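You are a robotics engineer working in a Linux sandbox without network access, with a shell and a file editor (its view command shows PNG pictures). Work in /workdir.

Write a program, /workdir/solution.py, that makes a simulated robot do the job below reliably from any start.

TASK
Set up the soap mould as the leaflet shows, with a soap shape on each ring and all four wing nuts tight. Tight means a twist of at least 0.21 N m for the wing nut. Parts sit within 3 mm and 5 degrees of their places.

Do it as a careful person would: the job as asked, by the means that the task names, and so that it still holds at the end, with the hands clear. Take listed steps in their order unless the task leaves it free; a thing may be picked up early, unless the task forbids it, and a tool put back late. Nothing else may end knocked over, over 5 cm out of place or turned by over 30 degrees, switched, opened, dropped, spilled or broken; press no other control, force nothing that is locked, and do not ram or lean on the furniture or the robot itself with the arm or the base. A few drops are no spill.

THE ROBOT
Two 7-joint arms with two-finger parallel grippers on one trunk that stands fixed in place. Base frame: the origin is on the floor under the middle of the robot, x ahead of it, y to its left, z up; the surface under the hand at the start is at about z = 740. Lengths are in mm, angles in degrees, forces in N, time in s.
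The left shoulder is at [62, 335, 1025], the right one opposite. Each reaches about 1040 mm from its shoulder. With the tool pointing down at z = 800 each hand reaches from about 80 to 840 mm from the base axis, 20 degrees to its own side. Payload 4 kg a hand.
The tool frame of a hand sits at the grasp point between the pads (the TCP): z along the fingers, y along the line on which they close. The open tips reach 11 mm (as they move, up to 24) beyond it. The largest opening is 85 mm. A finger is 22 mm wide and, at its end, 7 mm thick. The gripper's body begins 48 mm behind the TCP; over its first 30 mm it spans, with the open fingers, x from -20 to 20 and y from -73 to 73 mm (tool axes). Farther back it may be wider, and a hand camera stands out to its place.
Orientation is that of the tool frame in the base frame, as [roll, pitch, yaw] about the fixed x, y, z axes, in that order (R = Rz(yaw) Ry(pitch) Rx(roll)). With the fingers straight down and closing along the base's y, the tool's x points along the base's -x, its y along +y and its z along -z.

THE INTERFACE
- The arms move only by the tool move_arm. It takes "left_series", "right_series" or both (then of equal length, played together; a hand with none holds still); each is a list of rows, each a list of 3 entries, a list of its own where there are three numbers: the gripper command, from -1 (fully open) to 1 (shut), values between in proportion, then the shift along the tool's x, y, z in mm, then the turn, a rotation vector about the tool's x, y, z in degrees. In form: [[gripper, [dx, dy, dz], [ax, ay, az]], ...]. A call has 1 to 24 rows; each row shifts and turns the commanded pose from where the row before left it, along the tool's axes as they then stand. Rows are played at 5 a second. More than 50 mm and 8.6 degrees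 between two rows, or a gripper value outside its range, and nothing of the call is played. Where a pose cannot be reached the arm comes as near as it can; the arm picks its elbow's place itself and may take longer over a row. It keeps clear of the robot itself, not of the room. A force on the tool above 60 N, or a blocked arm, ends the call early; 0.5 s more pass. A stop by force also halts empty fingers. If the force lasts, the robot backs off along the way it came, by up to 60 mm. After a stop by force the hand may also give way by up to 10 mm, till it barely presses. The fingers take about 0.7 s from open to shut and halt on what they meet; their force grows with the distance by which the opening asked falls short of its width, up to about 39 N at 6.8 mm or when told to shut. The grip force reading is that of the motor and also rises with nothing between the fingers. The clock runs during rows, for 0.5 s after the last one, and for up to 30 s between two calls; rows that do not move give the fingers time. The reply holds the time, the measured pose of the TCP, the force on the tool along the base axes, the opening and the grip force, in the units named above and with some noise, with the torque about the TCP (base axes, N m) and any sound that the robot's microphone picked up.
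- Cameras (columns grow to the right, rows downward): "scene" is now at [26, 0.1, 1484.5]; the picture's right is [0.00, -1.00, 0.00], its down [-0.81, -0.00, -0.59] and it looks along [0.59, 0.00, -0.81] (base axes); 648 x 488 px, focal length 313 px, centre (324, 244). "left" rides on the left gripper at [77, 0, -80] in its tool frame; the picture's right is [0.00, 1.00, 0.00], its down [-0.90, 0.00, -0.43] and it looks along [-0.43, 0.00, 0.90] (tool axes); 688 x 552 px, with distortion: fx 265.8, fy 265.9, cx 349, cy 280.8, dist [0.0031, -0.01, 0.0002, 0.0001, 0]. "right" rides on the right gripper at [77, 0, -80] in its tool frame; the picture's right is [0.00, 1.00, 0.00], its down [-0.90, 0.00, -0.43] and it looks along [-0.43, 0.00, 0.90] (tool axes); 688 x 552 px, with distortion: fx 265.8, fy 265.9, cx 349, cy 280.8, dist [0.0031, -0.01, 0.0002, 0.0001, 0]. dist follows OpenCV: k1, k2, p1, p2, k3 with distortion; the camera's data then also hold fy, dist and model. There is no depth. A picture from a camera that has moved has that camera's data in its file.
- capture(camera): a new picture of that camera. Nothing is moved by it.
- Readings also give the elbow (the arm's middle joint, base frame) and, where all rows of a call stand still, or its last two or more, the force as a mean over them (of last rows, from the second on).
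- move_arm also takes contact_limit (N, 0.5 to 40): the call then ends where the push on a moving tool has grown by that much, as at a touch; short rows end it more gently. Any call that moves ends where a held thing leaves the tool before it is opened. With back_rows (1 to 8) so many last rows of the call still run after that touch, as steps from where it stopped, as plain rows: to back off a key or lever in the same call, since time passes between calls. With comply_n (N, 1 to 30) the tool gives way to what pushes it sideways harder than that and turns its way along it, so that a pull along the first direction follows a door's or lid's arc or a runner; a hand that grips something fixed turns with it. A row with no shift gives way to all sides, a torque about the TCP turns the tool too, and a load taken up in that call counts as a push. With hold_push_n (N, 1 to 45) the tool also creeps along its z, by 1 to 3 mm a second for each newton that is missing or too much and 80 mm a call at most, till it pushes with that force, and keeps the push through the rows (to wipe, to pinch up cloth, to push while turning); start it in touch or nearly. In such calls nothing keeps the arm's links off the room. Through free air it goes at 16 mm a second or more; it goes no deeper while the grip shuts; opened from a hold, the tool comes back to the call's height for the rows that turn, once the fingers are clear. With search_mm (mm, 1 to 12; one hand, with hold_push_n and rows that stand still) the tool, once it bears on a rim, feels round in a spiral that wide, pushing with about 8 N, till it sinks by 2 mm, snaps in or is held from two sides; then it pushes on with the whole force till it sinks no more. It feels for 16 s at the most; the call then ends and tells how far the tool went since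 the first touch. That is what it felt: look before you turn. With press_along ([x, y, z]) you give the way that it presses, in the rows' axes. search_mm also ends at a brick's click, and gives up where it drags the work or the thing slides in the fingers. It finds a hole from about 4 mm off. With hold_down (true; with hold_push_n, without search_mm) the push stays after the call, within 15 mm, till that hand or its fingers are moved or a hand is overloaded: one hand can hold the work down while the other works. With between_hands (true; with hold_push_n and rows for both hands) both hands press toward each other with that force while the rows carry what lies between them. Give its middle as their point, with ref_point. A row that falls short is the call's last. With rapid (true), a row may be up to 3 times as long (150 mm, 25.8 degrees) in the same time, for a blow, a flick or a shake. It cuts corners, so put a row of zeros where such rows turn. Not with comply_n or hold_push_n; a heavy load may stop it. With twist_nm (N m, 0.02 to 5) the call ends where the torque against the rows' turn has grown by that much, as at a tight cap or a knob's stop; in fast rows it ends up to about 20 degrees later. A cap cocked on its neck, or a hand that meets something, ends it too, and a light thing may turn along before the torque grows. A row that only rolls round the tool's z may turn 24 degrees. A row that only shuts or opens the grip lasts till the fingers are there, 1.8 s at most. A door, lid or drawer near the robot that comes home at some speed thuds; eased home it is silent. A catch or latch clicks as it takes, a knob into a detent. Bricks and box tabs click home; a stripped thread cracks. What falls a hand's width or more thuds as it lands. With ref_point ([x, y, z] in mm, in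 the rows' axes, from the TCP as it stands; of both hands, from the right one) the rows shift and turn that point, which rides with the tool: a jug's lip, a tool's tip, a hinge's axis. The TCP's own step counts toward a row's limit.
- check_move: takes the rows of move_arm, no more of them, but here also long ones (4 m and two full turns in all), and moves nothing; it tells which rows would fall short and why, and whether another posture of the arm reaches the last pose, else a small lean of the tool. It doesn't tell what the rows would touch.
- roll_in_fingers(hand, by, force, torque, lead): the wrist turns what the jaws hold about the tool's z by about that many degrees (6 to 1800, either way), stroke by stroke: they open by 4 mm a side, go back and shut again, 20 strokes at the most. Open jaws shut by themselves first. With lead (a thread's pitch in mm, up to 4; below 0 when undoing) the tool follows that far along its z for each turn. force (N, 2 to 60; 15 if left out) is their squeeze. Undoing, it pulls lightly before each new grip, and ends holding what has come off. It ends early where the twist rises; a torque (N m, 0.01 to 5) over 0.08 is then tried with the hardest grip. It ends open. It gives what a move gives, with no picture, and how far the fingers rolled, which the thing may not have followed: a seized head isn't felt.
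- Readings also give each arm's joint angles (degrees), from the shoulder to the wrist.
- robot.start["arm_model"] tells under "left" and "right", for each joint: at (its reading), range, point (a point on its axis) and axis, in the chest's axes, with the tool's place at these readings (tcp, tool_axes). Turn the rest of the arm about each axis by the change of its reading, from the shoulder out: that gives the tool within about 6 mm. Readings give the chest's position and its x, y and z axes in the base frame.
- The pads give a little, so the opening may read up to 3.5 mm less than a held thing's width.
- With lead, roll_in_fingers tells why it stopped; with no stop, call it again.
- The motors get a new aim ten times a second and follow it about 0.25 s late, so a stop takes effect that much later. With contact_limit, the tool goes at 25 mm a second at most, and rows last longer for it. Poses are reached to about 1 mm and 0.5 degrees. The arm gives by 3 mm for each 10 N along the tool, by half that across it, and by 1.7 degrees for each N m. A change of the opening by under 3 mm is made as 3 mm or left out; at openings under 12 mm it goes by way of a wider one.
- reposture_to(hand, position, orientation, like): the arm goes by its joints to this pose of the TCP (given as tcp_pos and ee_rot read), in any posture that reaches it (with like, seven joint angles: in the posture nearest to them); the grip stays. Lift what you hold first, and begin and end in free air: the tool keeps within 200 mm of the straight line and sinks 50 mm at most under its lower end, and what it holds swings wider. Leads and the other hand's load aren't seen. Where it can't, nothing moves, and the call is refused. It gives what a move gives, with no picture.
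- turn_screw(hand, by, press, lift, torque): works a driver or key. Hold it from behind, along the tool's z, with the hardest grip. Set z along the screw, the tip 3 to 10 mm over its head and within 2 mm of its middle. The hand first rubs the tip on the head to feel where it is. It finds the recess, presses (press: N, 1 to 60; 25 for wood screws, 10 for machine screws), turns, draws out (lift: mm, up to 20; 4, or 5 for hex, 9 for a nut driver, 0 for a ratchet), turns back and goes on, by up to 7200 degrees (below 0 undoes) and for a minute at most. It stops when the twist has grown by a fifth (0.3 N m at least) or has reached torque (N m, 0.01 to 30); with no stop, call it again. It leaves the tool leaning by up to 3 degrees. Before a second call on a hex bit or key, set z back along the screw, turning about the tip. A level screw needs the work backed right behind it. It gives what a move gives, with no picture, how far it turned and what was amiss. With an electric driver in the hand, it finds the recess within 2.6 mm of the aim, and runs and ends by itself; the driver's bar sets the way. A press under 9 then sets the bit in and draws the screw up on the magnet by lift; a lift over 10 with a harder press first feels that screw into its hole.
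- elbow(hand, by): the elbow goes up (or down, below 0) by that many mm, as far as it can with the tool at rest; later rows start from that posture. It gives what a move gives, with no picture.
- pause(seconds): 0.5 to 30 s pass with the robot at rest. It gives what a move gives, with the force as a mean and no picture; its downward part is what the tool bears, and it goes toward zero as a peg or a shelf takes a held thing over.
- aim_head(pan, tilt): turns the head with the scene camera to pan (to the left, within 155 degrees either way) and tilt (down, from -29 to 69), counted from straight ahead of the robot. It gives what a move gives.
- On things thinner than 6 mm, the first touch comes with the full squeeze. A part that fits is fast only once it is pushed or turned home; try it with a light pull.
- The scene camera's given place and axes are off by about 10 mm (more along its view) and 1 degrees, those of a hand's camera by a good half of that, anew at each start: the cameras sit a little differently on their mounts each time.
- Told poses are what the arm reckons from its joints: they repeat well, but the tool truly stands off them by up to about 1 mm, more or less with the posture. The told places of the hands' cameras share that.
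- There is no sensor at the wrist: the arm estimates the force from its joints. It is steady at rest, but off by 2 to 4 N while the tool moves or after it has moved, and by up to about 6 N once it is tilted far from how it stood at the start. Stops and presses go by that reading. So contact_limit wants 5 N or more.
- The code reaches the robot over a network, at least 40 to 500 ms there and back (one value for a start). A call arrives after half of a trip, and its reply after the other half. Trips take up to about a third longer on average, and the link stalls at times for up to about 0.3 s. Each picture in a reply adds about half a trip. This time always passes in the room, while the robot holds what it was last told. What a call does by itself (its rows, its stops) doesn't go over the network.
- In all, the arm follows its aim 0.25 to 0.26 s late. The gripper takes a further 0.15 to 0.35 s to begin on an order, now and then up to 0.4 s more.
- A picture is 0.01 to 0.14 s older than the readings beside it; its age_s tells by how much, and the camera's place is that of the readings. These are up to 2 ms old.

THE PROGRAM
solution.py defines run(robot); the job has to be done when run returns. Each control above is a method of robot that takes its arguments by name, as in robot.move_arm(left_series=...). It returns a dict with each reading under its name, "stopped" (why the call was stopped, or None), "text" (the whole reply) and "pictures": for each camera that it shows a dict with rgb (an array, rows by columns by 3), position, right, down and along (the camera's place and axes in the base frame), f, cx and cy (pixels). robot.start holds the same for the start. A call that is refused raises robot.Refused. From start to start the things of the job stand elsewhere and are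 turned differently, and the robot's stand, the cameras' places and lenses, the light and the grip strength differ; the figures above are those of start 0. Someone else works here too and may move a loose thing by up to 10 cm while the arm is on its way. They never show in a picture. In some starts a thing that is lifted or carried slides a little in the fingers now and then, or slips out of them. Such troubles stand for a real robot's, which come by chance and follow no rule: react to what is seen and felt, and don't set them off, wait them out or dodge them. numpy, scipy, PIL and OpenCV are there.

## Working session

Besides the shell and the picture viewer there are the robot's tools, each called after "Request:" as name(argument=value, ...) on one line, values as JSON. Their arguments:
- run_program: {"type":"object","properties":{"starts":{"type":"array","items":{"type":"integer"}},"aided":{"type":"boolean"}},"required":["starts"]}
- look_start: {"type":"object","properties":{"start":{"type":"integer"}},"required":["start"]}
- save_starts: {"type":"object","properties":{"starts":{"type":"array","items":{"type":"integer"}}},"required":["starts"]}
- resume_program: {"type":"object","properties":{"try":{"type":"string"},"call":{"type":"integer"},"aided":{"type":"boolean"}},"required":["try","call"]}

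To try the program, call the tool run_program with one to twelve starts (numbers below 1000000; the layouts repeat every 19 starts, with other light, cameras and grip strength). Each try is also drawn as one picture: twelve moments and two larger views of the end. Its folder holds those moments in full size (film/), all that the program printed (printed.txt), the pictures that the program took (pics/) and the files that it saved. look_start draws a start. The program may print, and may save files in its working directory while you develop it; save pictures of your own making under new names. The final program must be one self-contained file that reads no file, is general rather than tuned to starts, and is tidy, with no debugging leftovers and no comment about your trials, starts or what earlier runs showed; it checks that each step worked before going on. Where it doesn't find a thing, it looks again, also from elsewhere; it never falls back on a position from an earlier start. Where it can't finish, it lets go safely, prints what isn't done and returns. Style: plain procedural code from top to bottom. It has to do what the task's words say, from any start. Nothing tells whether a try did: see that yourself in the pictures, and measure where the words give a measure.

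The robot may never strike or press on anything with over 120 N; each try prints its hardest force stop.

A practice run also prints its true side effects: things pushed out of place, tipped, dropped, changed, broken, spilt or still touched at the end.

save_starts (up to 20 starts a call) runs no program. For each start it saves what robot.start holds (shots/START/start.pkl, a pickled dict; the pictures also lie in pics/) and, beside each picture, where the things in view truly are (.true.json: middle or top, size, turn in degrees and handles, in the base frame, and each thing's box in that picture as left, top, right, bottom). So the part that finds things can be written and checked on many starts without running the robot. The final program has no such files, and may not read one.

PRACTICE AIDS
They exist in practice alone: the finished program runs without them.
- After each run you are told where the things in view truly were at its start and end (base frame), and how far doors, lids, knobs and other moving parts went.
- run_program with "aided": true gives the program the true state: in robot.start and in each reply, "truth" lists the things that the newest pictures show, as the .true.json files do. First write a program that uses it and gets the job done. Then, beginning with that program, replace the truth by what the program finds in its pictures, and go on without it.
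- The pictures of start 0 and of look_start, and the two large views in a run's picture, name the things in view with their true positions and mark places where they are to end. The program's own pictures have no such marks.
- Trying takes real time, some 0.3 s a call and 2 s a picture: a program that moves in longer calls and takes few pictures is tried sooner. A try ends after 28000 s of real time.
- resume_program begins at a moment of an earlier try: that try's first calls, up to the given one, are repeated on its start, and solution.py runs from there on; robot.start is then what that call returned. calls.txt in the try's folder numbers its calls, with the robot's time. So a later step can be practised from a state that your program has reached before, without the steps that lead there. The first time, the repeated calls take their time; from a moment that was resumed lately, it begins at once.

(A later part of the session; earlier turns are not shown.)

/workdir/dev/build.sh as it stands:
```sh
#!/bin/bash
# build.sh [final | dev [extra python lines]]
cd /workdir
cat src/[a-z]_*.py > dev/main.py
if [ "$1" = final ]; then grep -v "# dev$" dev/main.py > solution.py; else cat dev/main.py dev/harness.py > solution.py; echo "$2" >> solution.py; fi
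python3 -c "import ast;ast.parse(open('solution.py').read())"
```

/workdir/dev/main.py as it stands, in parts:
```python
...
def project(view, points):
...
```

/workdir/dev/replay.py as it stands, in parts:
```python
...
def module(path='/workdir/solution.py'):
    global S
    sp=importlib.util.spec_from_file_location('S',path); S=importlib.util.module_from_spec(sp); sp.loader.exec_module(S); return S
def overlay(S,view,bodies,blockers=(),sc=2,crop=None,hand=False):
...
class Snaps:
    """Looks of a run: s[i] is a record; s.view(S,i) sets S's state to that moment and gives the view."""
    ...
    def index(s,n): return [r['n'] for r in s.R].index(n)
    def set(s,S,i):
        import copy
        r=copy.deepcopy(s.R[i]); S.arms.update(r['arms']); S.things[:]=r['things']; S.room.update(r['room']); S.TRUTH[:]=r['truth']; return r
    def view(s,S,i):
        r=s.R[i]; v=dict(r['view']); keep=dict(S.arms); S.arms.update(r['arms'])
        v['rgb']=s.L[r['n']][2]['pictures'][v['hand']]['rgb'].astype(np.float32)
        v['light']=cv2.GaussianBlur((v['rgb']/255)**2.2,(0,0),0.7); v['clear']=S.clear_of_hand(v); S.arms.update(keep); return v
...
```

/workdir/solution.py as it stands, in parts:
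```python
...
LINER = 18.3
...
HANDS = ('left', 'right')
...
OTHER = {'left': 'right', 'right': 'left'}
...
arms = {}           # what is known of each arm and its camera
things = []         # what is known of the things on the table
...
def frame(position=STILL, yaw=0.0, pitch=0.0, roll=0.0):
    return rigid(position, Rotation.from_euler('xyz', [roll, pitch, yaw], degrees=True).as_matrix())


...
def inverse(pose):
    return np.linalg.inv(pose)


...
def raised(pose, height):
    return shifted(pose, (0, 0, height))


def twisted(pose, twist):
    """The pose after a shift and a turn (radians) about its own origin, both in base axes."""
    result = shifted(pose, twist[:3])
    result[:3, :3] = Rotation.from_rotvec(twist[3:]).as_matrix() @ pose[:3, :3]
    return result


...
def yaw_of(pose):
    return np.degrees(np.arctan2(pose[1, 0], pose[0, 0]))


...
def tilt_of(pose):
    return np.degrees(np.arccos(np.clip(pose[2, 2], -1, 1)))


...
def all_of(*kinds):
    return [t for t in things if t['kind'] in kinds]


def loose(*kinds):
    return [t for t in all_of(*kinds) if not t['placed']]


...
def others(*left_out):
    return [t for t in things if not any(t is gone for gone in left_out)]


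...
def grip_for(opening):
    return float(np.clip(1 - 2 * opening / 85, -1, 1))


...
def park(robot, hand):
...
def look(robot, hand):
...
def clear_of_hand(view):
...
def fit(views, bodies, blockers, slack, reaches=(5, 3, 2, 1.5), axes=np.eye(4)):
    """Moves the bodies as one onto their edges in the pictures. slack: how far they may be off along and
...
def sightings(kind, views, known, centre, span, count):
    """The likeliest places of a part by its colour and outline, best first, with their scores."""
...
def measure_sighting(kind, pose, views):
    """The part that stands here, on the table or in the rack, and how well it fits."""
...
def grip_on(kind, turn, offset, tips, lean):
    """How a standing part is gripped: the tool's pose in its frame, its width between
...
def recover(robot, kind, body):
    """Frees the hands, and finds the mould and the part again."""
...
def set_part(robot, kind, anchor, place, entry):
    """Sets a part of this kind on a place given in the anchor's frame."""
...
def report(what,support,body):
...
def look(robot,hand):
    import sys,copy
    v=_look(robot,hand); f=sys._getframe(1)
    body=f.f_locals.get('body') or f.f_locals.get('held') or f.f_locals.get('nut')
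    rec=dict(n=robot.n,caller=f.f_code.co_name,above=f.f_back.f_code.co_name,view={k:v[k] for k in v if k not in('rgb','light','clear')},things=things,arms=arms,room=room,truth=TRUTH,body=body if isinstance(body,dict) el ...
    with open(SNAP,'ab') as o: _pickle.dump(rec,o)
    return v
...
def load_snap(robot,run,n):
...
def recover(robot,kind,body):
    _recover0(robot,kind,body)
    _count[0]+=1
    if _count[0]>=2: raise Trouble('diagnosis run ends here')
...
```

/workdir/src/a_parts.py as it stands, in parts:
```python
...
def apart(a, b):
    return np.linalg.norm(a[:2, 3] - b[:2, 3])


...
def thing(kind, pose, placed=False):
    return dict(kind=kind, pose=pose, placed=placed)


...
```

```bash
cd /workdir; grep -n "found\|calibrated\|hover\|near \|^cross\|^long\|^end\|width" runs/034_start228/debug.txt | cut -c1-170; ls runs/034_start228 runs/034_start228/pics | head -30
```

```text
24:      left camera calibrated to 0.15 mm
29:      left camera calibrated to 0.14 mm
50:      right camera calibrated to 0.22 mm
55:      right camera calibrated to 0.22 mm
56:      found 0.81 long wall 0.97 at [389.8  48.8 760. ] -85.2
57:      found 0.72 long wall 0.95 at [452.2 263.2 760. ] 86.7
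58:      found 0.94 clamp bar 0.97 at [507.1 260.7 746. ] 90.0
59:      found 0.92 clamp bar 0.92 at [608.8 235.2 746. ] 89.9
60:      found 0.54 long divider 0.78 at [ 444.2 -313.6  768. ] 94.8
61:      found 0.72 end wall 0.82 at [ 477.8 -309.7  768. ] -85.0
62:      found 0.72 end wall 0.87 at [ 515.5 -306.2  768. ] -85.0
63:      found 0.30 cross divider 0.28 at [643.7 -26.3 760. ] 89.8
64:      found 0.24 cross divider 0.82 at [ 380.3 -318.3  768. ] 95.0
65:      found 0.24 cross divider 0.13 at [ 513.8 -173.6  760. ] -0.0
66:      found 0.23 cross divider 0.74 at [ 412.3 -317.2  768. ] 95.0
67:      found 0.76 heart 0.69 at [ 698.6 -146.   752. ] 90.7
68:      found 0.71 heart 0.87 at [ 485.5 -481.3  752. ] -67.9
69:      found 0.78 flower 0.91 at [ 585.5 -251.3  752. ] 9.8
70:      found 0.66 flower 0.87 at [ 791.4 -273.2  752. ] 12.3
71:      found 0.70 star 0.86 at [ 642.8 -431.6  752. ] 39.5
72:      found 0.66 star 0.54 at [ 799. -409.  752.] 19.7
73:      found 0.21 star 0.35 at [368.2 260.4 752. ] 21.5
74:      found 0.18 star 0.21 at [665.7 139.  752. ] 41.4
75:      found 0.75 wing nut 0.87 at [371.  253.7 749. ] 145.9
76:      found 0.73 wing nut 0.69 at [674.3 147.9 749. ] 154.8
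77:      found 0.69 wing nut 0.74 at [718.  296.9 749. ] -4.1
78:      found 0.51 wing nut 0.38 at [ 793.6 -399.2  749. ] -174.9
79:      found 0.49 wing nut 0.79 at [491.6 487.8 749. ] 113.9
80:      found 0.47 wing nut 0.30 at [ 812.8 -417.7  749. ] 53.6
81:      found 0.36 wing nut 0.28 at [365.9 568.5 749. ] -179.8
84:long wall left 153  
88:      hover long wall 0.99 at [452.1 262.5 760. ] 86.7
91:      near long wall 0.98 at [452.2 262.7 760. ] 86.7
95:      width 20.0 20.0
137:long wall right 134  
141:      hover long wall 0.99 at [390.   48.7 760. ] -85.2
144:      near long wall 0.99 at [389.4  48.9 760. ] -85.2
148:      width 20.0 20.0
193:end wall right 154  
198:      hover end wall 0.95 at [ 477.9 -310.   768. ] -85.0
201:      near end wall 0.90 at [ 478.  -309.8  768. ] -84.9
205:      width 12.0 11.4
248:end wall right 154  
253:      hover end wall 0.90 at [ 515.6 -306.   768. ] -85.0
256:      near end wall 0.86 at [ 515.9 -306.3  768. ] -84.9
260:      width 12.0 11.4
302:long divider right 150  
306:      hover long divider 0.94 at [ 444.3 -313.   768. ] 95.1
309:      near long divider 0.94 at [ 444.3 -313.   768. ] 95.0
313:      width 4.1 4.0
351:cross divider right 145  
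356:      hover cross divider 0.97 at [ 412.2 -315.   768. ] 95.0
359:      near cross divider 0.96 at [ 412.1 -315.3  768. ] 94.9
363:      width 4.1 4.0
403:cross divider right 134  
407:      hover cross divider 0.97 at [ 380.2 -317.8  768. ] 95.1
410:      near cross divider 0.97 at [ 379.9 -318.5  768. ] 95.1
414:      width 4.1 4.0
runs/034_start228:
calls.txt
debug.txt
film
film.png
log.pkl
pics
printed.txt
snap.pkl
solution.py

runs/034_start228/pics:
000_left.json
000_left.png
000_right.json
000_right.png
000_scene.json
000_scene.png
005_scene.json
005_scene.png
008_left.json
008_left.png
012_left.json
012_left.png
016_left.json
016_left.png
019_left.json
019_left.png
023_left.json
023_left.png
```

```bash
cd /workdir; python3 - <<'E'
L=[l.split() for l in open('runs/033_start228/calls.txt')]
s='';p=0
for l in L:
    t=float(l[1]); 
    if t-p>9: s+='\n[%s +%ds] '%(l[0],t-p)
    s+={'move_arm':'m','pause':'','capture':'C%s '%l[0]}.get(l[3],'<'+l[3]+'>'); p=t
print(s)
print()
L=[l.split() for l in open('runs/034_start228/calls.txt')]
s='';p=0
for l in L:
    t=float(l[1]); 
    if t-p>9: s+='\n[%s +%ds] '%(l[0],t-p)
    s+={'move_arm':'m','pause':'','capture':'C%s '%l[0]}.get(l[3],'<'+l[3]+'>'); p=t
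print(s)
E
ls runs/034_start228/pics/*.png | head -20; ls -d runs/*resum* runs/031* 2>/dev/null; ls runs | tail -50 | tr '\n' ' '
python3 - <<'E'
import cv2,glob,numpy as np
f=sorted(glob.glob('/workdir/runs/034_start228/pics/*_right.png'))[1:4]
print(f)
ims=[cv2.imread(x) for x in f]
cv2.imwrite('/workdir/dev/v228.png',np.hstack(ims))
E
```

```text
<reposture_to>
[2 +11s] <reposture_to><aim_head>C4 mC7 mC10 mC13 mC16 mC19 mC22 m<elbow>mC27 mmmC32 mC35 mC38 mC41 mC44 mC47 mC50 
[51 +29s] mC53 mmC57 mC60 mmmmmmmC69 C71 mC74 C76 mmmmmmmmmC87 C89 mmmC94 mmC98 mC101 mmmmmmmC110 C112 mC115 C117 mmmmmmmmmC128 C130 mmmC135 mmmC140 mC143 mmmmm<elbow>mmC153 C155 mC158 C160 mmmmmmmC169 C171 mmmC176 mmmC181 mC184 mmmmmmC192 C194 mC197 C199 mmmC204 C206 mmmC211 mmC215 mC218 mmmmmmC226 C228 mC231 C233 mmmmmmmmmC244 C246 mmmC251 mmmC256 mC259 mmmmmmC267 C269 mC272 C274 mmmmmmmC283 C285 mmmC290 mmC294 mC297 mC300 mC303 mmmmmmmmC313 mC316 mmC320 mC323 mC326 mC329 
[330 +26s] mmC333 mC336 mC339 
[340 +21s] mmC343 mC346 mC349 mC352 mC355 mC358 
[359 +14s] mC361 mC364 mC367 mC370 mC373 mC376 
[377 +14s] mC379 mC382 mC385 mC388 mC391 mC394 
[395 +14s] mC397 mC400 mC403 mC406 mC409 mC412 
[413 +12s] mC415 mC418 mC421 mC424 mC427 mC430 
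[431 +12s] mC433 mC436 mC439 mC442 mC445 mC448 
[449 +13s] mmC452 mC455 mC458 mC461 mC464 mC467 
[468 +18s] m<reposture_to>

<reposture_to>
[2 +11s] <reposture_to><aim_head>C4 mC7 mC10 mC13 mC16 mC19 mC22 m<elbow>mC27 mmmC32 mC35 mC38 mC41 mC44 mC47 mC50 
[51 +30s] mC53 mmC57 mC60 mmmmmmmC69 C71 mC74 C76 mmmmmmC84 C86 mmmC91 mmC95 mC98 mmmmmmmC107 C109 mC112 C114 mmmmmmmmmC125 C127 mmmC132 mmmC137 mC140 mmmmm<elbow>mmC150 C152 mC155 C157 mmmmmmC165 C167 mmmC172 mmmC177 mC180 mmmmmmC188 C190 mC193 C195 mmmmmmmC204 C206 mmmC211 mmC215 mC218 mmmmmmC226 C228 mC231 C233 mmmC238 C240 mmmC245 mmmC250 mC253 mmmmmmC261 C263 mC266 C268 mmmmmC275 C277 mmmC282 mmC286 mC289 mmmmmmC297 C299 mC302 C304 mmmmmmmmmC315 C317 mmmC322 mm
runs/034_start228/pics/000_left.png
runs/034_start228/pics/000_right.png
runs/034_start228/pics/000_scene.png
runs/034_start228/pics/005_scene.png
runs/034_start228/pics/008_left.png
runs/034_start228/pics/012_left.png
runs/034_start228/pics/016_left.png
runs/034_start228/pics/019_left.png
runs/034_start228/pics/023_left.png
runs/034_start228/pics/027_left.png
runs/034_start228/pics/033_left.png
runs/034_start228/pics/039_right.png
runs/034_start228/pics/043_right.png
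runs/034_start228/pics/046_right.png
runs/034_start228/pics/050_right.png
runs/034_start228/pics/054_right.png
runs/034_start228/pics/058_right.png
runs/034_start228/pics/062_right.png
runs/034_start228/pics/066_right.png
runs/034_start228/pics/071_left.png
runs/031_start200
025_start31 025_start4 025_start7 025_start9 026_start14 026_start18 026_start32 026_start34 026_start35 026_start36 026_start5 027_start35 028_start14 029_start40 029_start44 029_start46 029_start50 029_start53 029_start54 030_start200 030_start201 030_start202 030_start203 030_start204 031_start200 032_start205 032_start206 032_start207 032_start208 032_start209 032_start210 032_start211 032_start212 032_start213 032_start214 032_start215 032_start216 033_start217 033_start218 033_start219 033_start220 033_start221 033_start222 033_start223 033_start224 033_start225 033_start226 033_start227 033_start228 034_start228 ['/workdir/runs/034_start228/pics/039_right.png', '/workdir/runs/034_start228/pics/043_right.png', '/workdir/runs/034_start228/pics/046_right.png']
```

View /workdir/dev/v228.png

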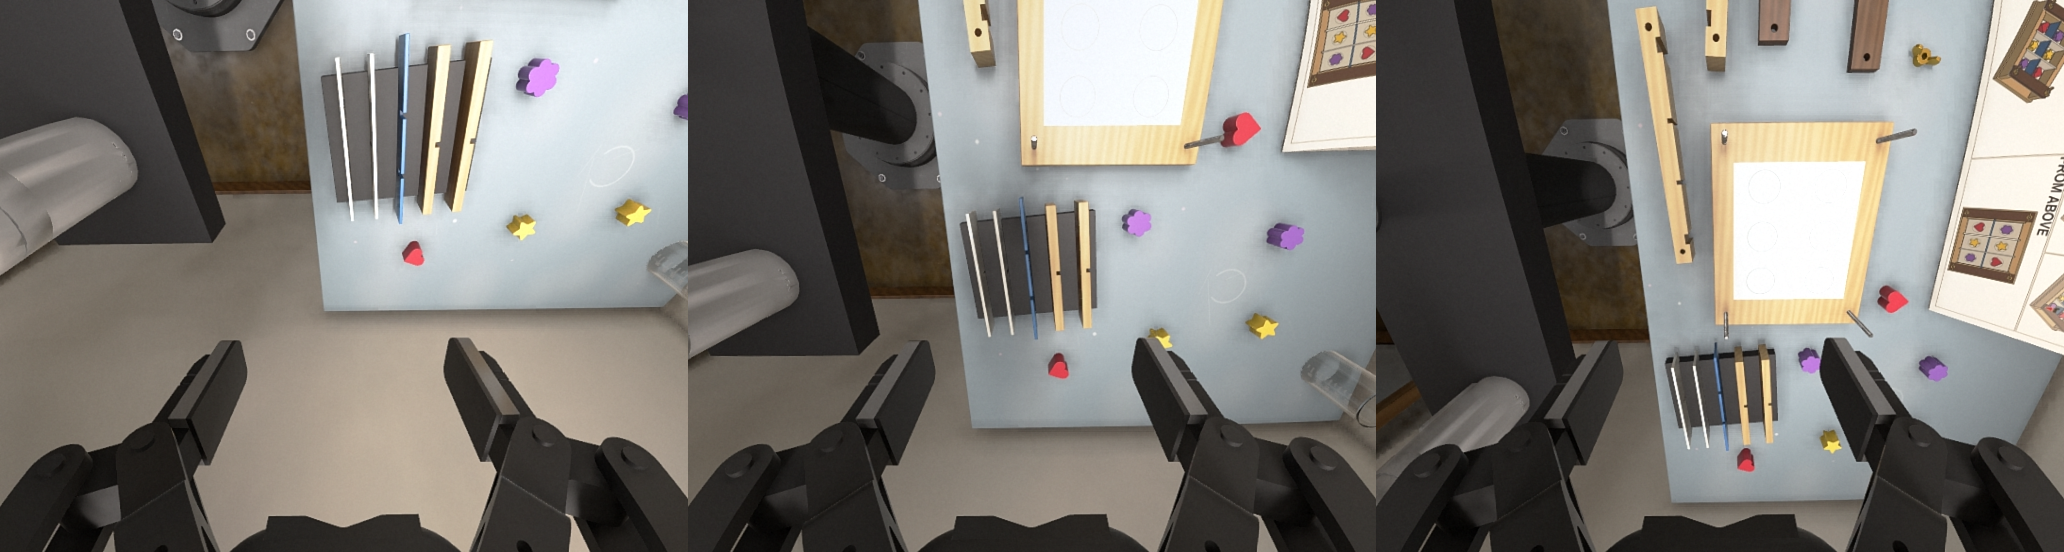

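```bash
cd /workdir; cp solution.py dev/sol_034.py
cat > dev/t228.py <<'E'
import sys; sys.path.insert(0,'/workdir/dev')
from replay import *
import copy
S=module('/workdir/dev/sol_034.py'); sn=Snaps('034_start228')
idx=[i for i,r in enumerate(sn.R) if r['n']<=50]
last=sn.index(53)
rng=np.random.default_rng(1)
for rep in range(14):
    r=sn.set(S,last)
    S.things[:]=[t for t in S.things if t['kind']!='cross divider' and t['kind'] not in S.SOAPS+('wing nut',)] if isinstance(S.SOAPS,tuple) else [t for t in S.things if t['kind']!='cross divider' and t['kind'] not in list(S.SOAPS)+['wing nut']]
    views=[]
    for i in idx:
        v=sn.view(S,i); v['pose']=v['tool']@S.twisted(S.arms[v['hand']]['mount'],np.r_[rng.normal(0,0.1,3),rng.normal(0,0.0005,3)]*(rep>0))
        v['rgb']=np.clip(v['rgb']+rng.normal(0,2.0*(rep>0),v['rgb'].shape),0,255).astype(np.float32)
        v['light']=cv2.GaussianBlur((v['rgb']/255)**2.2,(0,0),0.7); v['clear']=S.clear_of_hand(v); views.append(v)
    print('rep',rep,flush=True)
    for score,pose in S.sightings('cross divider',views,S.things,*S.WHOLE_TABLE,6):
        sup,b=S.measure_sighting('cross divider',pose,views)
        print('   %.2f'%score,pose[:2,3].round(),round(S.yaw_of(pose)),'-> %.2f'%sup,b['pose'][:3,3].round(1),round(S.yaw_of(b['pose']),1),flush=True)
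E
(OMP_NUM_THREADS=1 nohup python3 dev/t228.py > dev/t228.txt 2>&1 &)
cat > dev/res228.py <<'E'
VERBOSE=True
def _run(robot):
    r=load_snap(robot,'034_start228',286); base=all_of('base')[0]
    for h in HANDS: arms[h]['parked']=False
    hand=min(HANDS,key=lambda h:arms[h]['width']); kind='cross divider'
    arms[hand]['grip']=grip_for(13); arms[OTHER[hand]]['grip']=-1.0
    print('Trying: hand',hand,arms[hand]['tool'][:3,3].round(1),yaw_of(arms[hand]['tool']),arms[hand]['tool'][:3,2].round(2))
    body=loose(kind)[0]; g=grip_on(kind,0,22,10,0)
    p=raised(arms[hand]['tool'],-(g['depth']+14))@inverse(g['hold']); body['pose']=frame(p[:3,3],yaw_of(p))
    print('Trying: belief',p[:3,3].round(1),yaw_of(p))
    report('near',fit([look(robot,hand)],[dict(body)],others(body),(1,1,0,0,0,1)),body)
    recover(robot,kind,body)
    for t in loose(kind): print('Trying: now',t['pose'][:3,3].round(1),yaw_of(t['pose']),tilt_of(t['pose']))
    if GO: set_part(robot,kind,base,frame((-31,0,LINER),90),40)
    [park(robot,h) for h in HANDS]
E
dev/build.sh dev "$(cat dev/res228.py)
GO=False"; sleep 45; cat dev/t228.txt
```

```text
rep 0
   0.30 [636. -29.] 90 -> 0.28 [643.7 -26.3 740. ] 89.8
   0.24 [ 378. -319.] 95 -> 0.82 [ 380.3 -318.3  748. ] 95.0
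   0.23 [ 411. -316.] 95 -> 0.74 [ 412.3 -317.2  748. ] 95.0
   0.23 [ 541. -164.] 0 -> 0.13 [ 513.8 -173.6  740. ] -0.0
   0.22 [568. 251.] 90 -> 0.79 [579.7 256.  740. ] 89.9
   0.18 [531. 566.] 0 -> 0.57 [556.4 568.7 740. ] -0.0
rep 1
   0.30 [636. -29.] 90 -> 0.28 [643.6 -35.4 740. ] 89.8
   0.24 [ 378. -322.] 95 -> 0.90 [ 380.4 -319.2  748. ] 94.7
   0.23 [ 541. -164.] 0 -> 0.12 [ 545.  -172.6  740. ] -0.4
   0.23 [ 411. -316.] 95 -> 0.88 [ 412.4 -316.5  748. ] 94.8
   0.22 [568. 251.] 90 -> 0.80 [579.6 255.9 740. ] 89.9
   0.18 [544.  71.] 0 -> 0.17 [563.4  74.5 740. ] -0.1
rep 2
   0.28 [636. -29.] 90 -> 0.29 [643.6 -20.7 740. ] 89.8
   0.23 [ 378. -319.] 95 -> 0.81 [ 380.5 -319.4  748. ] 95.0
   0.23 [ 546. -164.] 0 -> 0.11 [ 548.5 -168.   740. ] -0.3
   0.23 [ 411. -316.] 95 -> 0.73 [ 412.7 -319.6  748. ] 95.0
   0.22 [568. 251.] 90 -> 0.79 [579.4 256.1 740. ] 89.9
   0.19 [546.  71.] 0 -> 0.30 [549.7  77.8 740. ] -0.1
rep 3
   0.30 [636. -32.] 90 -> 0.28 [643.6 -30.2 740. ] 89.8
   0.24 [ 378. -322.] 95 -> 0.81 [ 380.2 -320.2  748. ] 95.0
   0.23 [ 411. -316.] 95 -> 0.74 [ 412.2 -317.5  748. ] 95.0
   0.23 [ 541. -164.] 0 -> 0.14 [ 513.7 -173.9  740. ] 0.0
   0.22 [568. 251.] 90 -> 0.79 [579.5 256.3 740. ] 89.9
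   0.18 [524. 271.] 90 -> 0.27 [515.6 269.2 740. ] 89.9
rep 4
   0.30 [636. -29.] 90 -> 0.28 [643.8 -26.6 740. ] 89.7
   0.24 [ 378. -322.] 95 -> 0.78 [ 380.2 -320.1  748. ] 94.9
   0.24 [ 541. -164.] 0 -> 0.14 [ 513.7 -173.6  740. ] -0.0
   0.24 [ 411. -316.] 95 -> 0.74 [ 412.1 -317.3  748. ] 95.0
   0.22 [568. 251.] 90 -> 0.78 [579.7 255.3 740. ] 89.9
   0.18 [531. 566.] 0 -> 0.56 [556.2 569.1 740. ] -0.0
rep 5
   0.29 [636. -29.] 90 -> 0.28 [643.8 -30.8 740. ] 89.8
   0.26 [ 544. -162.] 0 -> 0.11 [ 561.  -167.6  740. ] -0.3
   0.24 [ 378. -319.] 95 -> 0.79 [ 380.3 -320.3  748. ] 95.0
   0.24 [ 411. -316.] 95 -> 0.74 [ 412.2 -317.7  748. ] 95.0
   0.23 [568. 251.] 90 -> 0.80 [579.8 256.4 740. ] 89.8
   0.19 [524. 271.] 90 -> 0.27 [515.8 272.3 740. ] 89.8
rep 6
   0.29 [636. -29.] 90 -> 0.29 [643.7 -15.1 740. ] 89.7
   0.24 [ 378. -319.] 95 -> 0.84 [ 380.4 -319.7  748. ] 95.0
   0.23 [ 411. -316.] 95 -> 0.76 [ 412.3 -317.1  748. ] 95.0
   0.22 [ 536. -164.] 2 -> 0.11 [ 552.4 -167.8  740. ] -0.3
   0.22 [568. 251.] 90 -> 0.79 [579.5 251.2 740. ] 89.9
   0.18 [538. 566.] 0 -> 0.58 [556.8 568.5 740. ] -0.0
```

```bash
cd /workdir; cat > dev/t228b.py <<'E'
import sys; sys.path.insert(0,'/workdir/dev')
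from replay import *
S=module('/workdir/dev/sol_034.py'); sn=Snaps('034_start228')
idx=[i for i,r in enumerate(sn.R) if r['n']<=50]
r=sn.set(S,sn.index(53))
views=[]
for i in idx:
    v=sn.view(S,i); v['pose']=v['tool']@S.arms[v['hand']]['mount']; v['clear']=S.clear_of_hand(v); views.append(v)
ims=[]
for p in (S.frame((579.7,256,740),89.9),S.frame((556.4,568.7,740),0)):
    b=S.thing('cross divider',p); row=[]
    for v in sorted(views,key=lambda v:S.apart(v['pose'],p))[:3]:
        c=S.project(v,p[:3,3]).astype(int); x0=int(np.clip(c[0]-150,0,388)); y0=int(np.clip(c[1]-125,0,302))
        row.append(overlay(S,v,[b],S.things,2,(x0,y0,x0+300,y0+250)))
    ims.append(np.hstack(row))
cv2.imwrite('/workdir/dev/v228b.png',np.vstack(ims))
E
python3 dev/t228b.py; sed -n '/^PARTS/,/^def /p' src/a_parts.py | head -60; grep -n "RACK\b\|RACKED\|def forget\|def without_rack\|def has_fallen" src/a_parts.py
```

```text
PARTS = {
    'base': part(rectangle(132, 106), FLOOR, 'busy', 180,
                 np.vstack([loop(rectangle(90, 79), LINER), loop(rectangle(131.4, 105.4), FLOOR - 0.5, 0.7)]),
                 [(x0, y0, 0, x1, y1, FLOOR - 1) for x0, x1 in ((-131, -90), (-90, 90), (90, 131))
                  for y0, y1 in ((-105, -79), (-79, 79), (79, 105))],
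                 [(x, y, 3, FLOOR + 3, STUD_TOP - 2) for x, y in STUDS]),
    'leaflet': part(rectangle(40, 210) + (40, 0), 4, 'white', 360,
                    np.c_[SHEET, np.roll(SHEET, -1, 0), np.ones(4)],
                    [(k * 15 + 15, -210, 0, 170, 210, k * 26 + 26) for k in range(10)],
                    bulk=[(k * 15 - 8, -218, 0, 180, 218, k * 26 + 30) for k in range(10)]),
    'rack': part(rectangle(70, 92), 15, None, 180, None, [(-66, -80, 0, 66, 80, 14)]),
    'long wall': wall(127, 10, [(97, 6.5), (31, 2.5), (-31, 2.5), (-97, 6.5)], (-112, 112)),
    'end wall': wall(84, 5.7, [(0, 2.5)], ()),
    'long divider': divider('blue', [(-95, -33.5, 0, 39.7), (-33.5, -28.5, 0, 19.5), (-28.5, 28.5, 0, 39.7),
                                     (28.5, 33.5, 0, 19.5), (33.5, 95, 0, 39.7)]),
    'cross divider': divider('white', [(-84, -2.5, 0, 39.7), (-2.5, 2.5, 20.5, 39.7), (2.5, 84, 0, 39.7)]),
    'clamp bar': part(rectangle(101, 16), 12, 'brown', 180,
                      np.vstack([prism(rectangle(100.9, 15.9), 0, 12), loop(arc(-90, 0, 3.75), 12),
                                 loop(arc(90, 0, 3.75), 12)]), [(-100.9, -15.9, 0, 100.9, 15.9, 12)]),
    'heart': soap(np.vstack([[(0, -15.5)], arc(8, 6.5, 9, -42, 150, 12), arc(-8, 6.5, 9, 30, 222, 12)]), 'red', 360),
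    'star': soap(turned_copies(np.vstack([arc(0, 14.9, 2.1, 20, 160, 4), [(-5.5, 7.5)]]), 5), 'yellow', 72),
    'flower': soap(turned_copies(arc(0, 10.3, 6.2, 4, 176, 7)[:-1], 6), 'purple', 60),
    'stud': part(arc(0, 0, 3), 13, None, 360, np.vstack([loop(arc(0, 0, 2.1), 13), loop(arc(0, 0, 3), 0, 0.3)]),
                 [(-x, -y, 0, x, y, 9.5) for x, y in arc(0, 0, 3, 20, 70, 3)], [(0, 0, 3, 0, 9.5)]),
    'wing nut': wing_nut(),
}
SOAPS = ('heart', 'star', 'flower')
SAME_UPSIDE_DOWN = SOAPS + ('long wall', 'end wall', 'clamp bar')
RACKED = ('end wall', 'long divider', 'cross divider')


def size_of(kind):
PARTS['hand'] = dict(bulk=np.vstack([hand_boxes(50), WRIST_BOXES]))


def corners(box):
24:RACK = 8.0          # how far the rack holds its parts over the table
228:RACKED = ('end wall', 'long divider', 'cross divider')
247:def has_fallen(body):
306:def without_rack(bodies):
311:def forget(body):
```

View /workdir/dev/v228b.png

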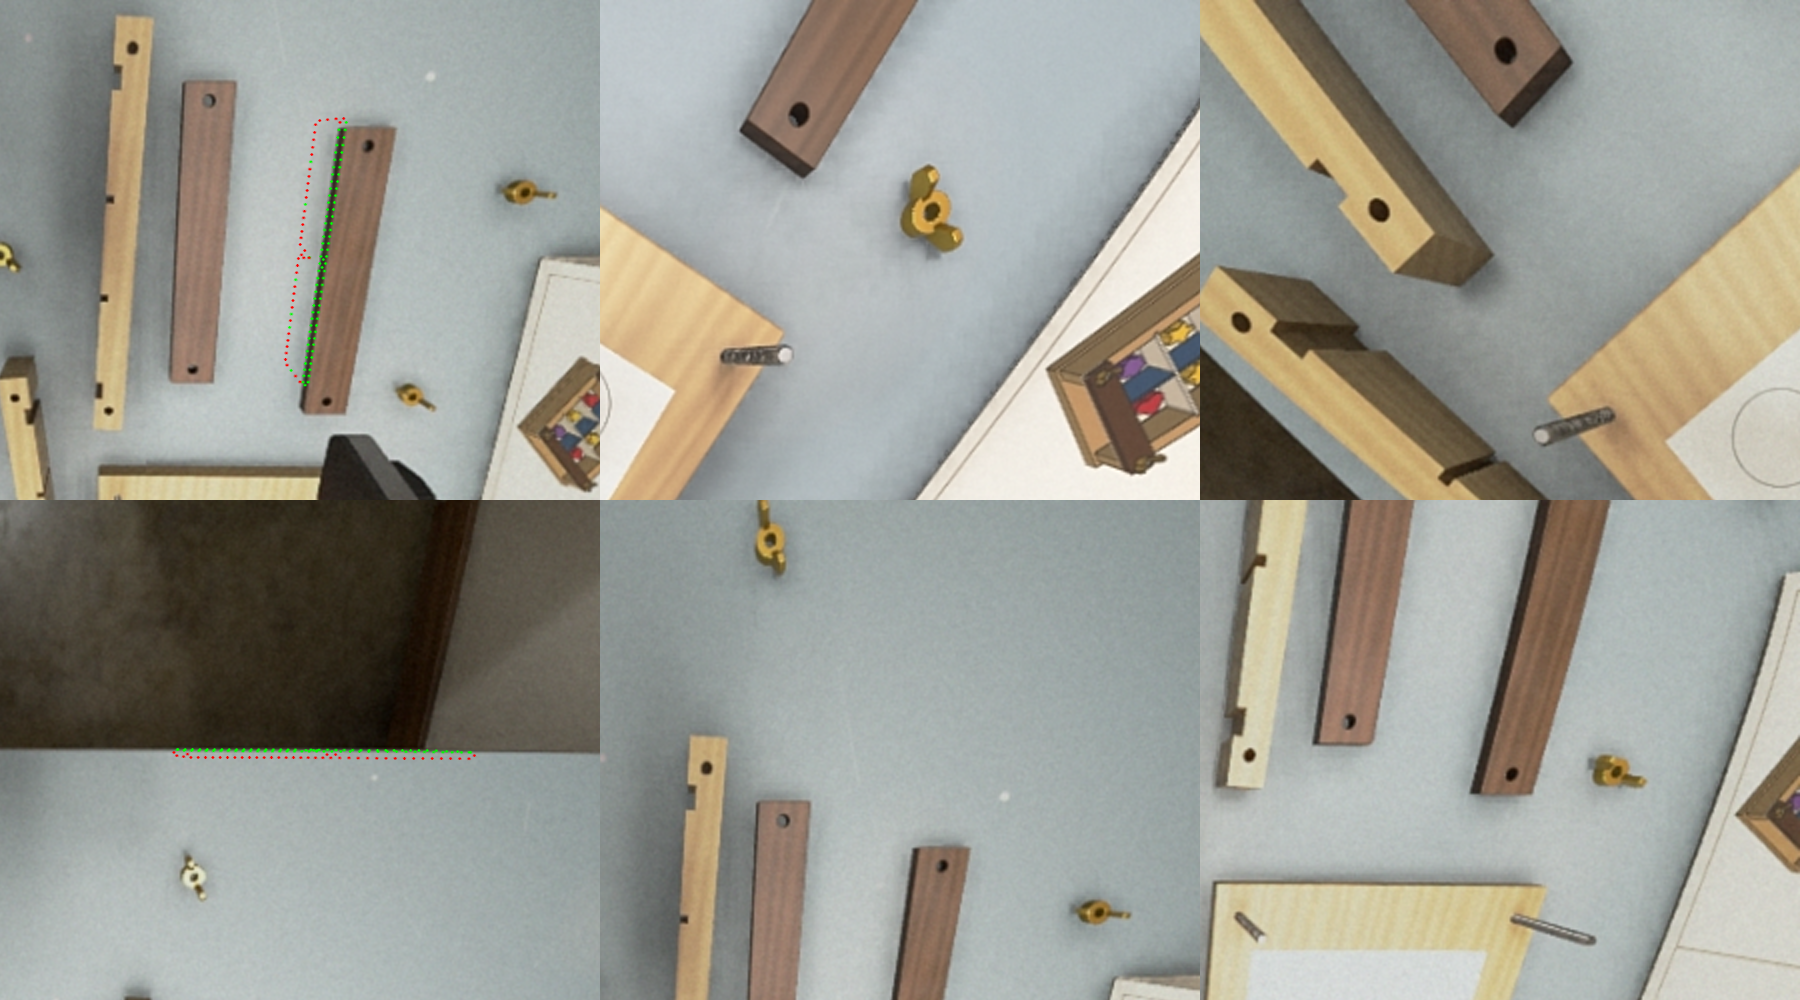

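Request:
resume_program(try="033_start228", call=303)

```text
start 228: the program ran to its end; ended at 648 s after 36 calls; force stops 0; side effects: none; picture: runs/035_start228/film.png
truly, at the start (base frame, mm): mould base middle [543.0, -50.0, 781.0], turned -90.0 degrees; long divider middle [444.0, -313.0, 768.0], turned -85.0 degrees; long wall middle [390.0, 49.0, 760.0], turned -85.0 degrees; end wall middle [478.0, -310.0, 768.0], turned -85.0 degrees; cross divider middle [380.0, -318.0, 768.0], turned -85.0 degrees; clamp bar middle [507.0, 260.0, 746.0], turned -90.0 degrees; long wall middle [452.0, 263.0, 760.0], turned 87.0 degrees; end wall middle [516.0, -307.0, 768.0], turned -85.0 degrees; cross divider middle [412.0, -316.0, 768.0], turned -85.0 degrees; clamp bar middle [609.0, 235.0, 746.0], turned 90.0 degrees; soap heart middle [486.0, -482.0, 752.0], turned -69.0 degrees; soap star middle [799.0, -412.0, 752.0], turned 163.0 degrees; soap flower middle [792.0, -272.0, 752.0], turned 72.0 degrees; soap flower middle [586.0, -252.0, 752.0], turned 10.0 degrees; soap star middle [644.0, -432.0, 752.0], turned -32.0 degrees; soap heart middle [698.0, -145.0, 752.0], turned 91.0 degrees
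truly, at the end (base frame, mm): mould base middle [543.0, -50.0, 781.0], turned -90.0 degrees; long divider middle [544.0, -50.0, 778.0], turned -90.0 degrees; long wall middle [453.0, -50.0, 778.0], turned -90.0 degrees; end wall middle [543.0, -147.0, 778.0], turned 0.0 degrees; cross divider middle [544.0, -18.0, 778.0], turned 0.0 degrees; clamp bar middle [507.0, 260.0, 746.0], turned -90.0 degrees; long wall middle [633.0, -50.0, 778.0], turned 90.0 degrees; end wall middle [544.0, 47.0, 778.0], turned 180.0 degrees; cross divider middle [413.0, -316.0, 768.0], turned -85.0 degrees; clamp bar middle [609.0, 235.0, 746.0], turned 90.0 degrees; soap heart middle [486.0, -482.0, 752.0], turned -69.0 degrees; soap star middle [799.0, -412.0, 752.0], turned 163.0 degrees; soap flower middle [792.0, -272.0, 752.0], turned 72.0 degrees; soap flower middle [586.0, -252.0, 752.0], turned 10.0 degrees; soap star middle [644.0, -432.0, 752.0], turned -32.0 degrees; soap heart middle [698.0, -145.0, 752.0], turned 91.0 degrees
Trying: hand left [593.6 268.5 817.7] 89.8 [ 0. -0. -1.]
Trying: belief [593.5 246.5 739.5] 89.8
Trying: now [ 412.8 -325.8  748. ] 94.97908787681294 0.0
```

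```bash
cd /workdir; ls runs/035_start228/pics | wc -l; ls runs/035_start228/pics | head; grep -v "^  #" runs/035_start228/debug.txt | cut -c1-140; cat dev/t228.txt | tail -45; ls -la dev/*.pkl; ls -la runs/*/log.pkl | awk '{print $5/1e6, $9}'; sed -n 225,313p src/a_parts.py
```

```text
22
345_left.json
345_left.png
348_left.json
348_left.png
354_right.json
354_right.png
357_right.json
357_right.png
362_left.json
362_left.png
Trying: hand left [593.6 268.5 817.7] 89.8 [ 0. -0. -1.]
Trying: belief [593.5 246.5 739.5] 89.8
      near cross divider 0.56 at [593.5 246.5 759.5] 89.8
      stock clamp bar 0.98 at [506.6 260.2 746. ] 89.9
      stock clamp bar 0.97 at [608.7 234.3 746. ] 90.0
      stock cross divider 0.46 at [582.8 221.4 759.5] 90.0
      found 0.31 cross divider 0.45 at [744.   83.8 760. ] 92.3
      found 0.29 cross divider 0.55 at [739.1 155.  768. ] 92.3
      found 0.25 cross divider 0.25 at [492. 243. 760.] 90.0
      found 0.22 cross divider 0.23 at [601.  233.4 760. ] 90.0
      fallen cross divider 0.24 at [544.4 109.5 743.7] -177.5
      found 0.27 cross divider 0.46 at [438.4 -34.2 760. ] 89.7
      found 0.24 cross divider 0.58 at [576.  268.7 768. ] 89.9
      found 0.20 cross divider 0.45 at [713.7 116.4 760. ] 92.3
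      found 0.18 cross divider 0.90 at [ 412.8 -325.8  768. ] 95.0
Trying: now [ 412.8 -325.8  748. ] 94.97908787681294 0.0
   0.24 [ 546. -164.] 0 -> 0.14 [ 514.  -173.7  740. ] -0.0
   0.22 [568. 251.] 90 -> 0.80 [579.6 255.9 740. ] 89.9
   0.18 [531. 566.] 0 -> 0.53 [556.3 569.  740. ] -0.1
rep 8
   0.30 [636. -29.] 90 -> 0.28 [643.9 -20.5 740. ] 89.8
   0.24 [ 378. -319.] 95 -> 0.78 [ 380.4 -319.8  748. ] 94.9
   0.23 [ 411. -316.] 95 -> 0.74 [ 412.3 -317.2  748. ] 95.0
   0.23 [ 541. -164.] 0 -> 0.14 [ 513.9 -173.5  740. ] 0.0
   0.22 [568. 251.] 90 -> 0.78 [579.7 251.2 740. ] 89.9
   0.19 [546.  71.] 0 -> 0.29 [560.7  77.9 740. ] -0.0
rep 9
   0.29 [636. -29.] 90 -> 0.29 [643.7 -26.4 740. ] 89.8
   0.24 [ 378. -319.] 95 -> 0.81 [ 380.1 -318.3  748. ] 95.0
   0.23 [ 546. -164.] 0 -> 0.16 [ 530.3 -172.9  740. ] 0.0
   0.23 [ 411. -316.] 95 -> 0.75 [ 412.2 -317.2  748. ] 95.0
   0.22 [568. 251.] 90 -> 0.79 [579.6 251.1 740. ] 89.9
   0.18 [526. 566.] 0 -> 0.56 [543.4 569.  740. ] -0.1
rep 10
   0.30 [636. -29.] 90 -> 0.28 [643.6 -32.6 740. ] 89.8
   0.25 [ 544. -162.] 0 -> 0.11 [ 560.8 -171.6  740. ] -0.3
   0.23 [ 378. -319.] 95 -> 0.82 [ 380.4 -318.6  748. ] 95.0
   0.23 [ 411. -316.] 95 -> 0.75 [ 412.4 -317.1  748. ] 95.0
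   0.22 [568. 251.] 90 -> 0.79 [579.7 256.9 740. ] 89.9
   0.19 [546.  71.] 0 -> 0.29 [537.8  78.  740. ] -0.1
rep 11
   0.29 [636. -29.] 90 -> 0.28 [643.8 -31.2 740. ] 89.8
   0.24 [ 378. -322.] 95 -> 0.76 [ 380.3 -319.6  748. ] 94.6
   0.24 [ 411. -316.] 95 -> 0.75 [ 412.5 -316.4  748. ] 94.6
   0.22 [568. 251.] 90 -> 0.79 [579.4 256.3 740. ] 89.9
   0.22 [ 544. -162.] 0 -> 0.10 [ 561.2 -171.9  740. ] -0.3
   0.19 [546.  71.] 0 -> 0.22 [568.3  78.1 740. ] -0.1
rep 12
   0.30 [636. -29.] 90 -> 0.27 [643.9 -26.5 740. ] 89.8
   0.24 [ 378. -322.] 95 -> 0.79 [ 380.1 -319.9  748. ] 95.0
   0.24 [ 411. -316.] 95 -> 0.74 [ 412.  -317.3  748. ] 95.0
   0.24 [ 541. -164.] 0 -> 0.14 [ 514.1 -173.4  740. ] -0.0
   0.23 [568. 251.] 90 -> 0.79 [580.4 256.2 740. ] 89.9
   0.17 [544.  71.] 0 -> 0.29 [555.7  77.9 740. ] -0.1
rep 13
   0.30 [636. -29.] 90 -> 0.28 [643.5 -32.7 740. ] 89.8
   0.24 [ 541. -164.] 0 -> 0.13 [ 514.1 -173.6  740. ] -0.0
   0.24 [ 378. -319.] 95 -> 0.78 [ 380.4 -320.1  748. ] 95.0
   0.23 [ 411. -316.] 95 -> 0.73 [ 412.3 -317.5  748. ] 95.1
   0.22 [568. 251.] 90 -> 0.79 [579.8 256.1 740. ] 89.9
   0.18 [531. 566.] 0 -> 0.55 [572.6 569.1 740. ] -0.0
-rw-r--r-- 1 agent agent 109273 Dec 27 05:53 dev/fallen.pkl
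-rw-r--r-- 1 agent agent 135409 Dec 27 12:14 dev/surveys.pkl
17.904 runs/007_start0/log.pkl
20.2022 runs/007_start10/log.pkl
20.1955 runs/007_start13/log.pkl
17.9041 runs/007_start5/log.pkl
33.0088 runs/008_start0/log.pkl
7.6367 runs/008_start9/log.pkl
35.4312 runs/010_start10/log.pkl
27.2891 runs/011_start5/log.pkl
29.6219 runs/012_start5/log.pkl
35.4222 runs/013_start13/log.pkl
29.6119 runs/013_start5/log.pkl
9.22312 runs/016_start13/log.pkl
10.4344 runs/017_start13/log.pkl
3.44513 runs/018_start13/log.pkl
3.48685 runs/019_start13/log.pkl
5.82476 runs/020_start13/log.pkl
8.16666 runs/021_start13/log.pkl
11.6259 runs/022_start13/log.pkl
30.1161 runs/023_start13/log.pkl
20.3326 runs/024_start3/log.pkl
16.9016 runs/024_start4/log.pkl
15.723 runs/024_start7/log.pkl
11.1063 runs/024_start9/log.pkl
21.4795 runs/025_start19/log.pkl
21.4937 runs/025_start20/log.pkl
21.4878 runs/025_start21/log.pkl
21.4891 runs/025_start24/log.pkl
21.4891 runs/025_start25/log.pkl
23.7922 runs/025_start27/log.pkl
22.6498 runs/025_start3/log.pkl
23.7964 runs/025_start30/log.pkl
21.4797 runs/025_start31/log.pkl
21.5021 runs/025_start4/log.pkl
21.4978 runs/025_start7/log.pkl
14.5578 runs/025_start9/log.pkl
23.806 runs/029_start54/log.pkl
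23.233 runs/031_start200/log.pkl
23.6771 runs/032_start216/log.pkl
93.674 runs/034_start228/log.pkl
12.6032 runs/035_start228/log.pkl
}
SOAPS = ('heart', 'star', 'flower')
SAME_UPSIDE_DOWN = SOAPS + ('long wall', 'end wall', 'clamp bar')
RACKED = ('end wall', 'long divider', 'cross divider')


def size_of(kind):
    return np.abs(PARTS[kind]['top']).max()


def is_small(kind):
    return size_of(kind) < 30


def middle_of(body):
    return apply(body['pose'], (0, 0, PARTS[body['kind']]['height'] / 2))


def tilt_of(pose):
    return np.degrees(np.arccos(np.clip(pose[2, 2], -1, 1)))


def has_fallen(body):
    return tilt_of(body['pose']) > 4


def outline_at(kind, pose):
    top = PARTS[kind]['top']
    return apply(pose, np.c_[top, np.zeros(len(top))])[:, :2]


def frame_points(kind):
    """Points along a part's edges, 4 mm apart at the most."""
    return np.vstack([np.linspace(edge[:3], edge[3:6], 2 + int(np.linalg.norm(edge[3:6] - edge[:3]) / 4))[1:]
                      for edge in PARTS[kind]['edges']])


def finger_tip(opening):
    """How far the tips reach beyond the TCP."""
    return 24.3 - 57.15 * (1 - np.sqrt(1 - ((opening / 2 - 5) / 57.15) ** 2))


def hand_boxes(opening):
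    """The gripper as boxes in the tool frame."""
    tip, inner = finger_tip(opening), opening / 2
    finger = [(-11, inner, tip - 38, 11, inner + 7.5, tip), (-8, inner, tip - 38, 8, inner + 14, tip - 15),
              (-18, inner / 2 + 10, -60, 18, inner + 22, tip - 40), (-12, inner, -75, 12, inner / 2 + 52, tip - 44)]
    mirrored = [(x0, -y1, z0, x1, -y0, z1) for x0, y0, z0, x1, y1, z1 in finger]
    return np.array(finger + mirrored + [(-24, -40, -75, 24, 40, -55)])


WRIST_BOXES = np.array([(45, -25, -115, 105, 25, -62)]
                       + [(-x, -y, -330, x, y, -75) for x, y in ((48, 15), (36, 36), (15, 48))])
PARTS['hand'] = dict(bulk=np.vstack([hand_boxes(50), WRIST_BOXES]))


def corners(box):
    return np.array([(box[i], box[j], box[k]) for i in (0, 3) for j in (1, 4) for k in (2, 5)], float)


def thing(kind, pose, placed=False):
    return dict(kind=kind, pose=pose, placed=placed)


def all_of(*kinds):
    return [t for t in things if t['kind'] in kinds]


def loose(*kinds):
    return [t for t in all_of(*kinds) if not t['placed']]


def mould():
    """The base and all that is set on it."""
    return all_of('base') + [t for t in things if t['placed']]


def others(*left_out):
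    return [t for t in things if not any(t is gone for gone in left_out)]


def without_rack(bodies):
    """The rack is known only as a block that encloses the feet of its parts."""
    return [body for body in bodies if body['kind'] != 'rack']


def forget(body):
    last_seen[body['kind']] = body['pose']
    things[:] = others(body)
```

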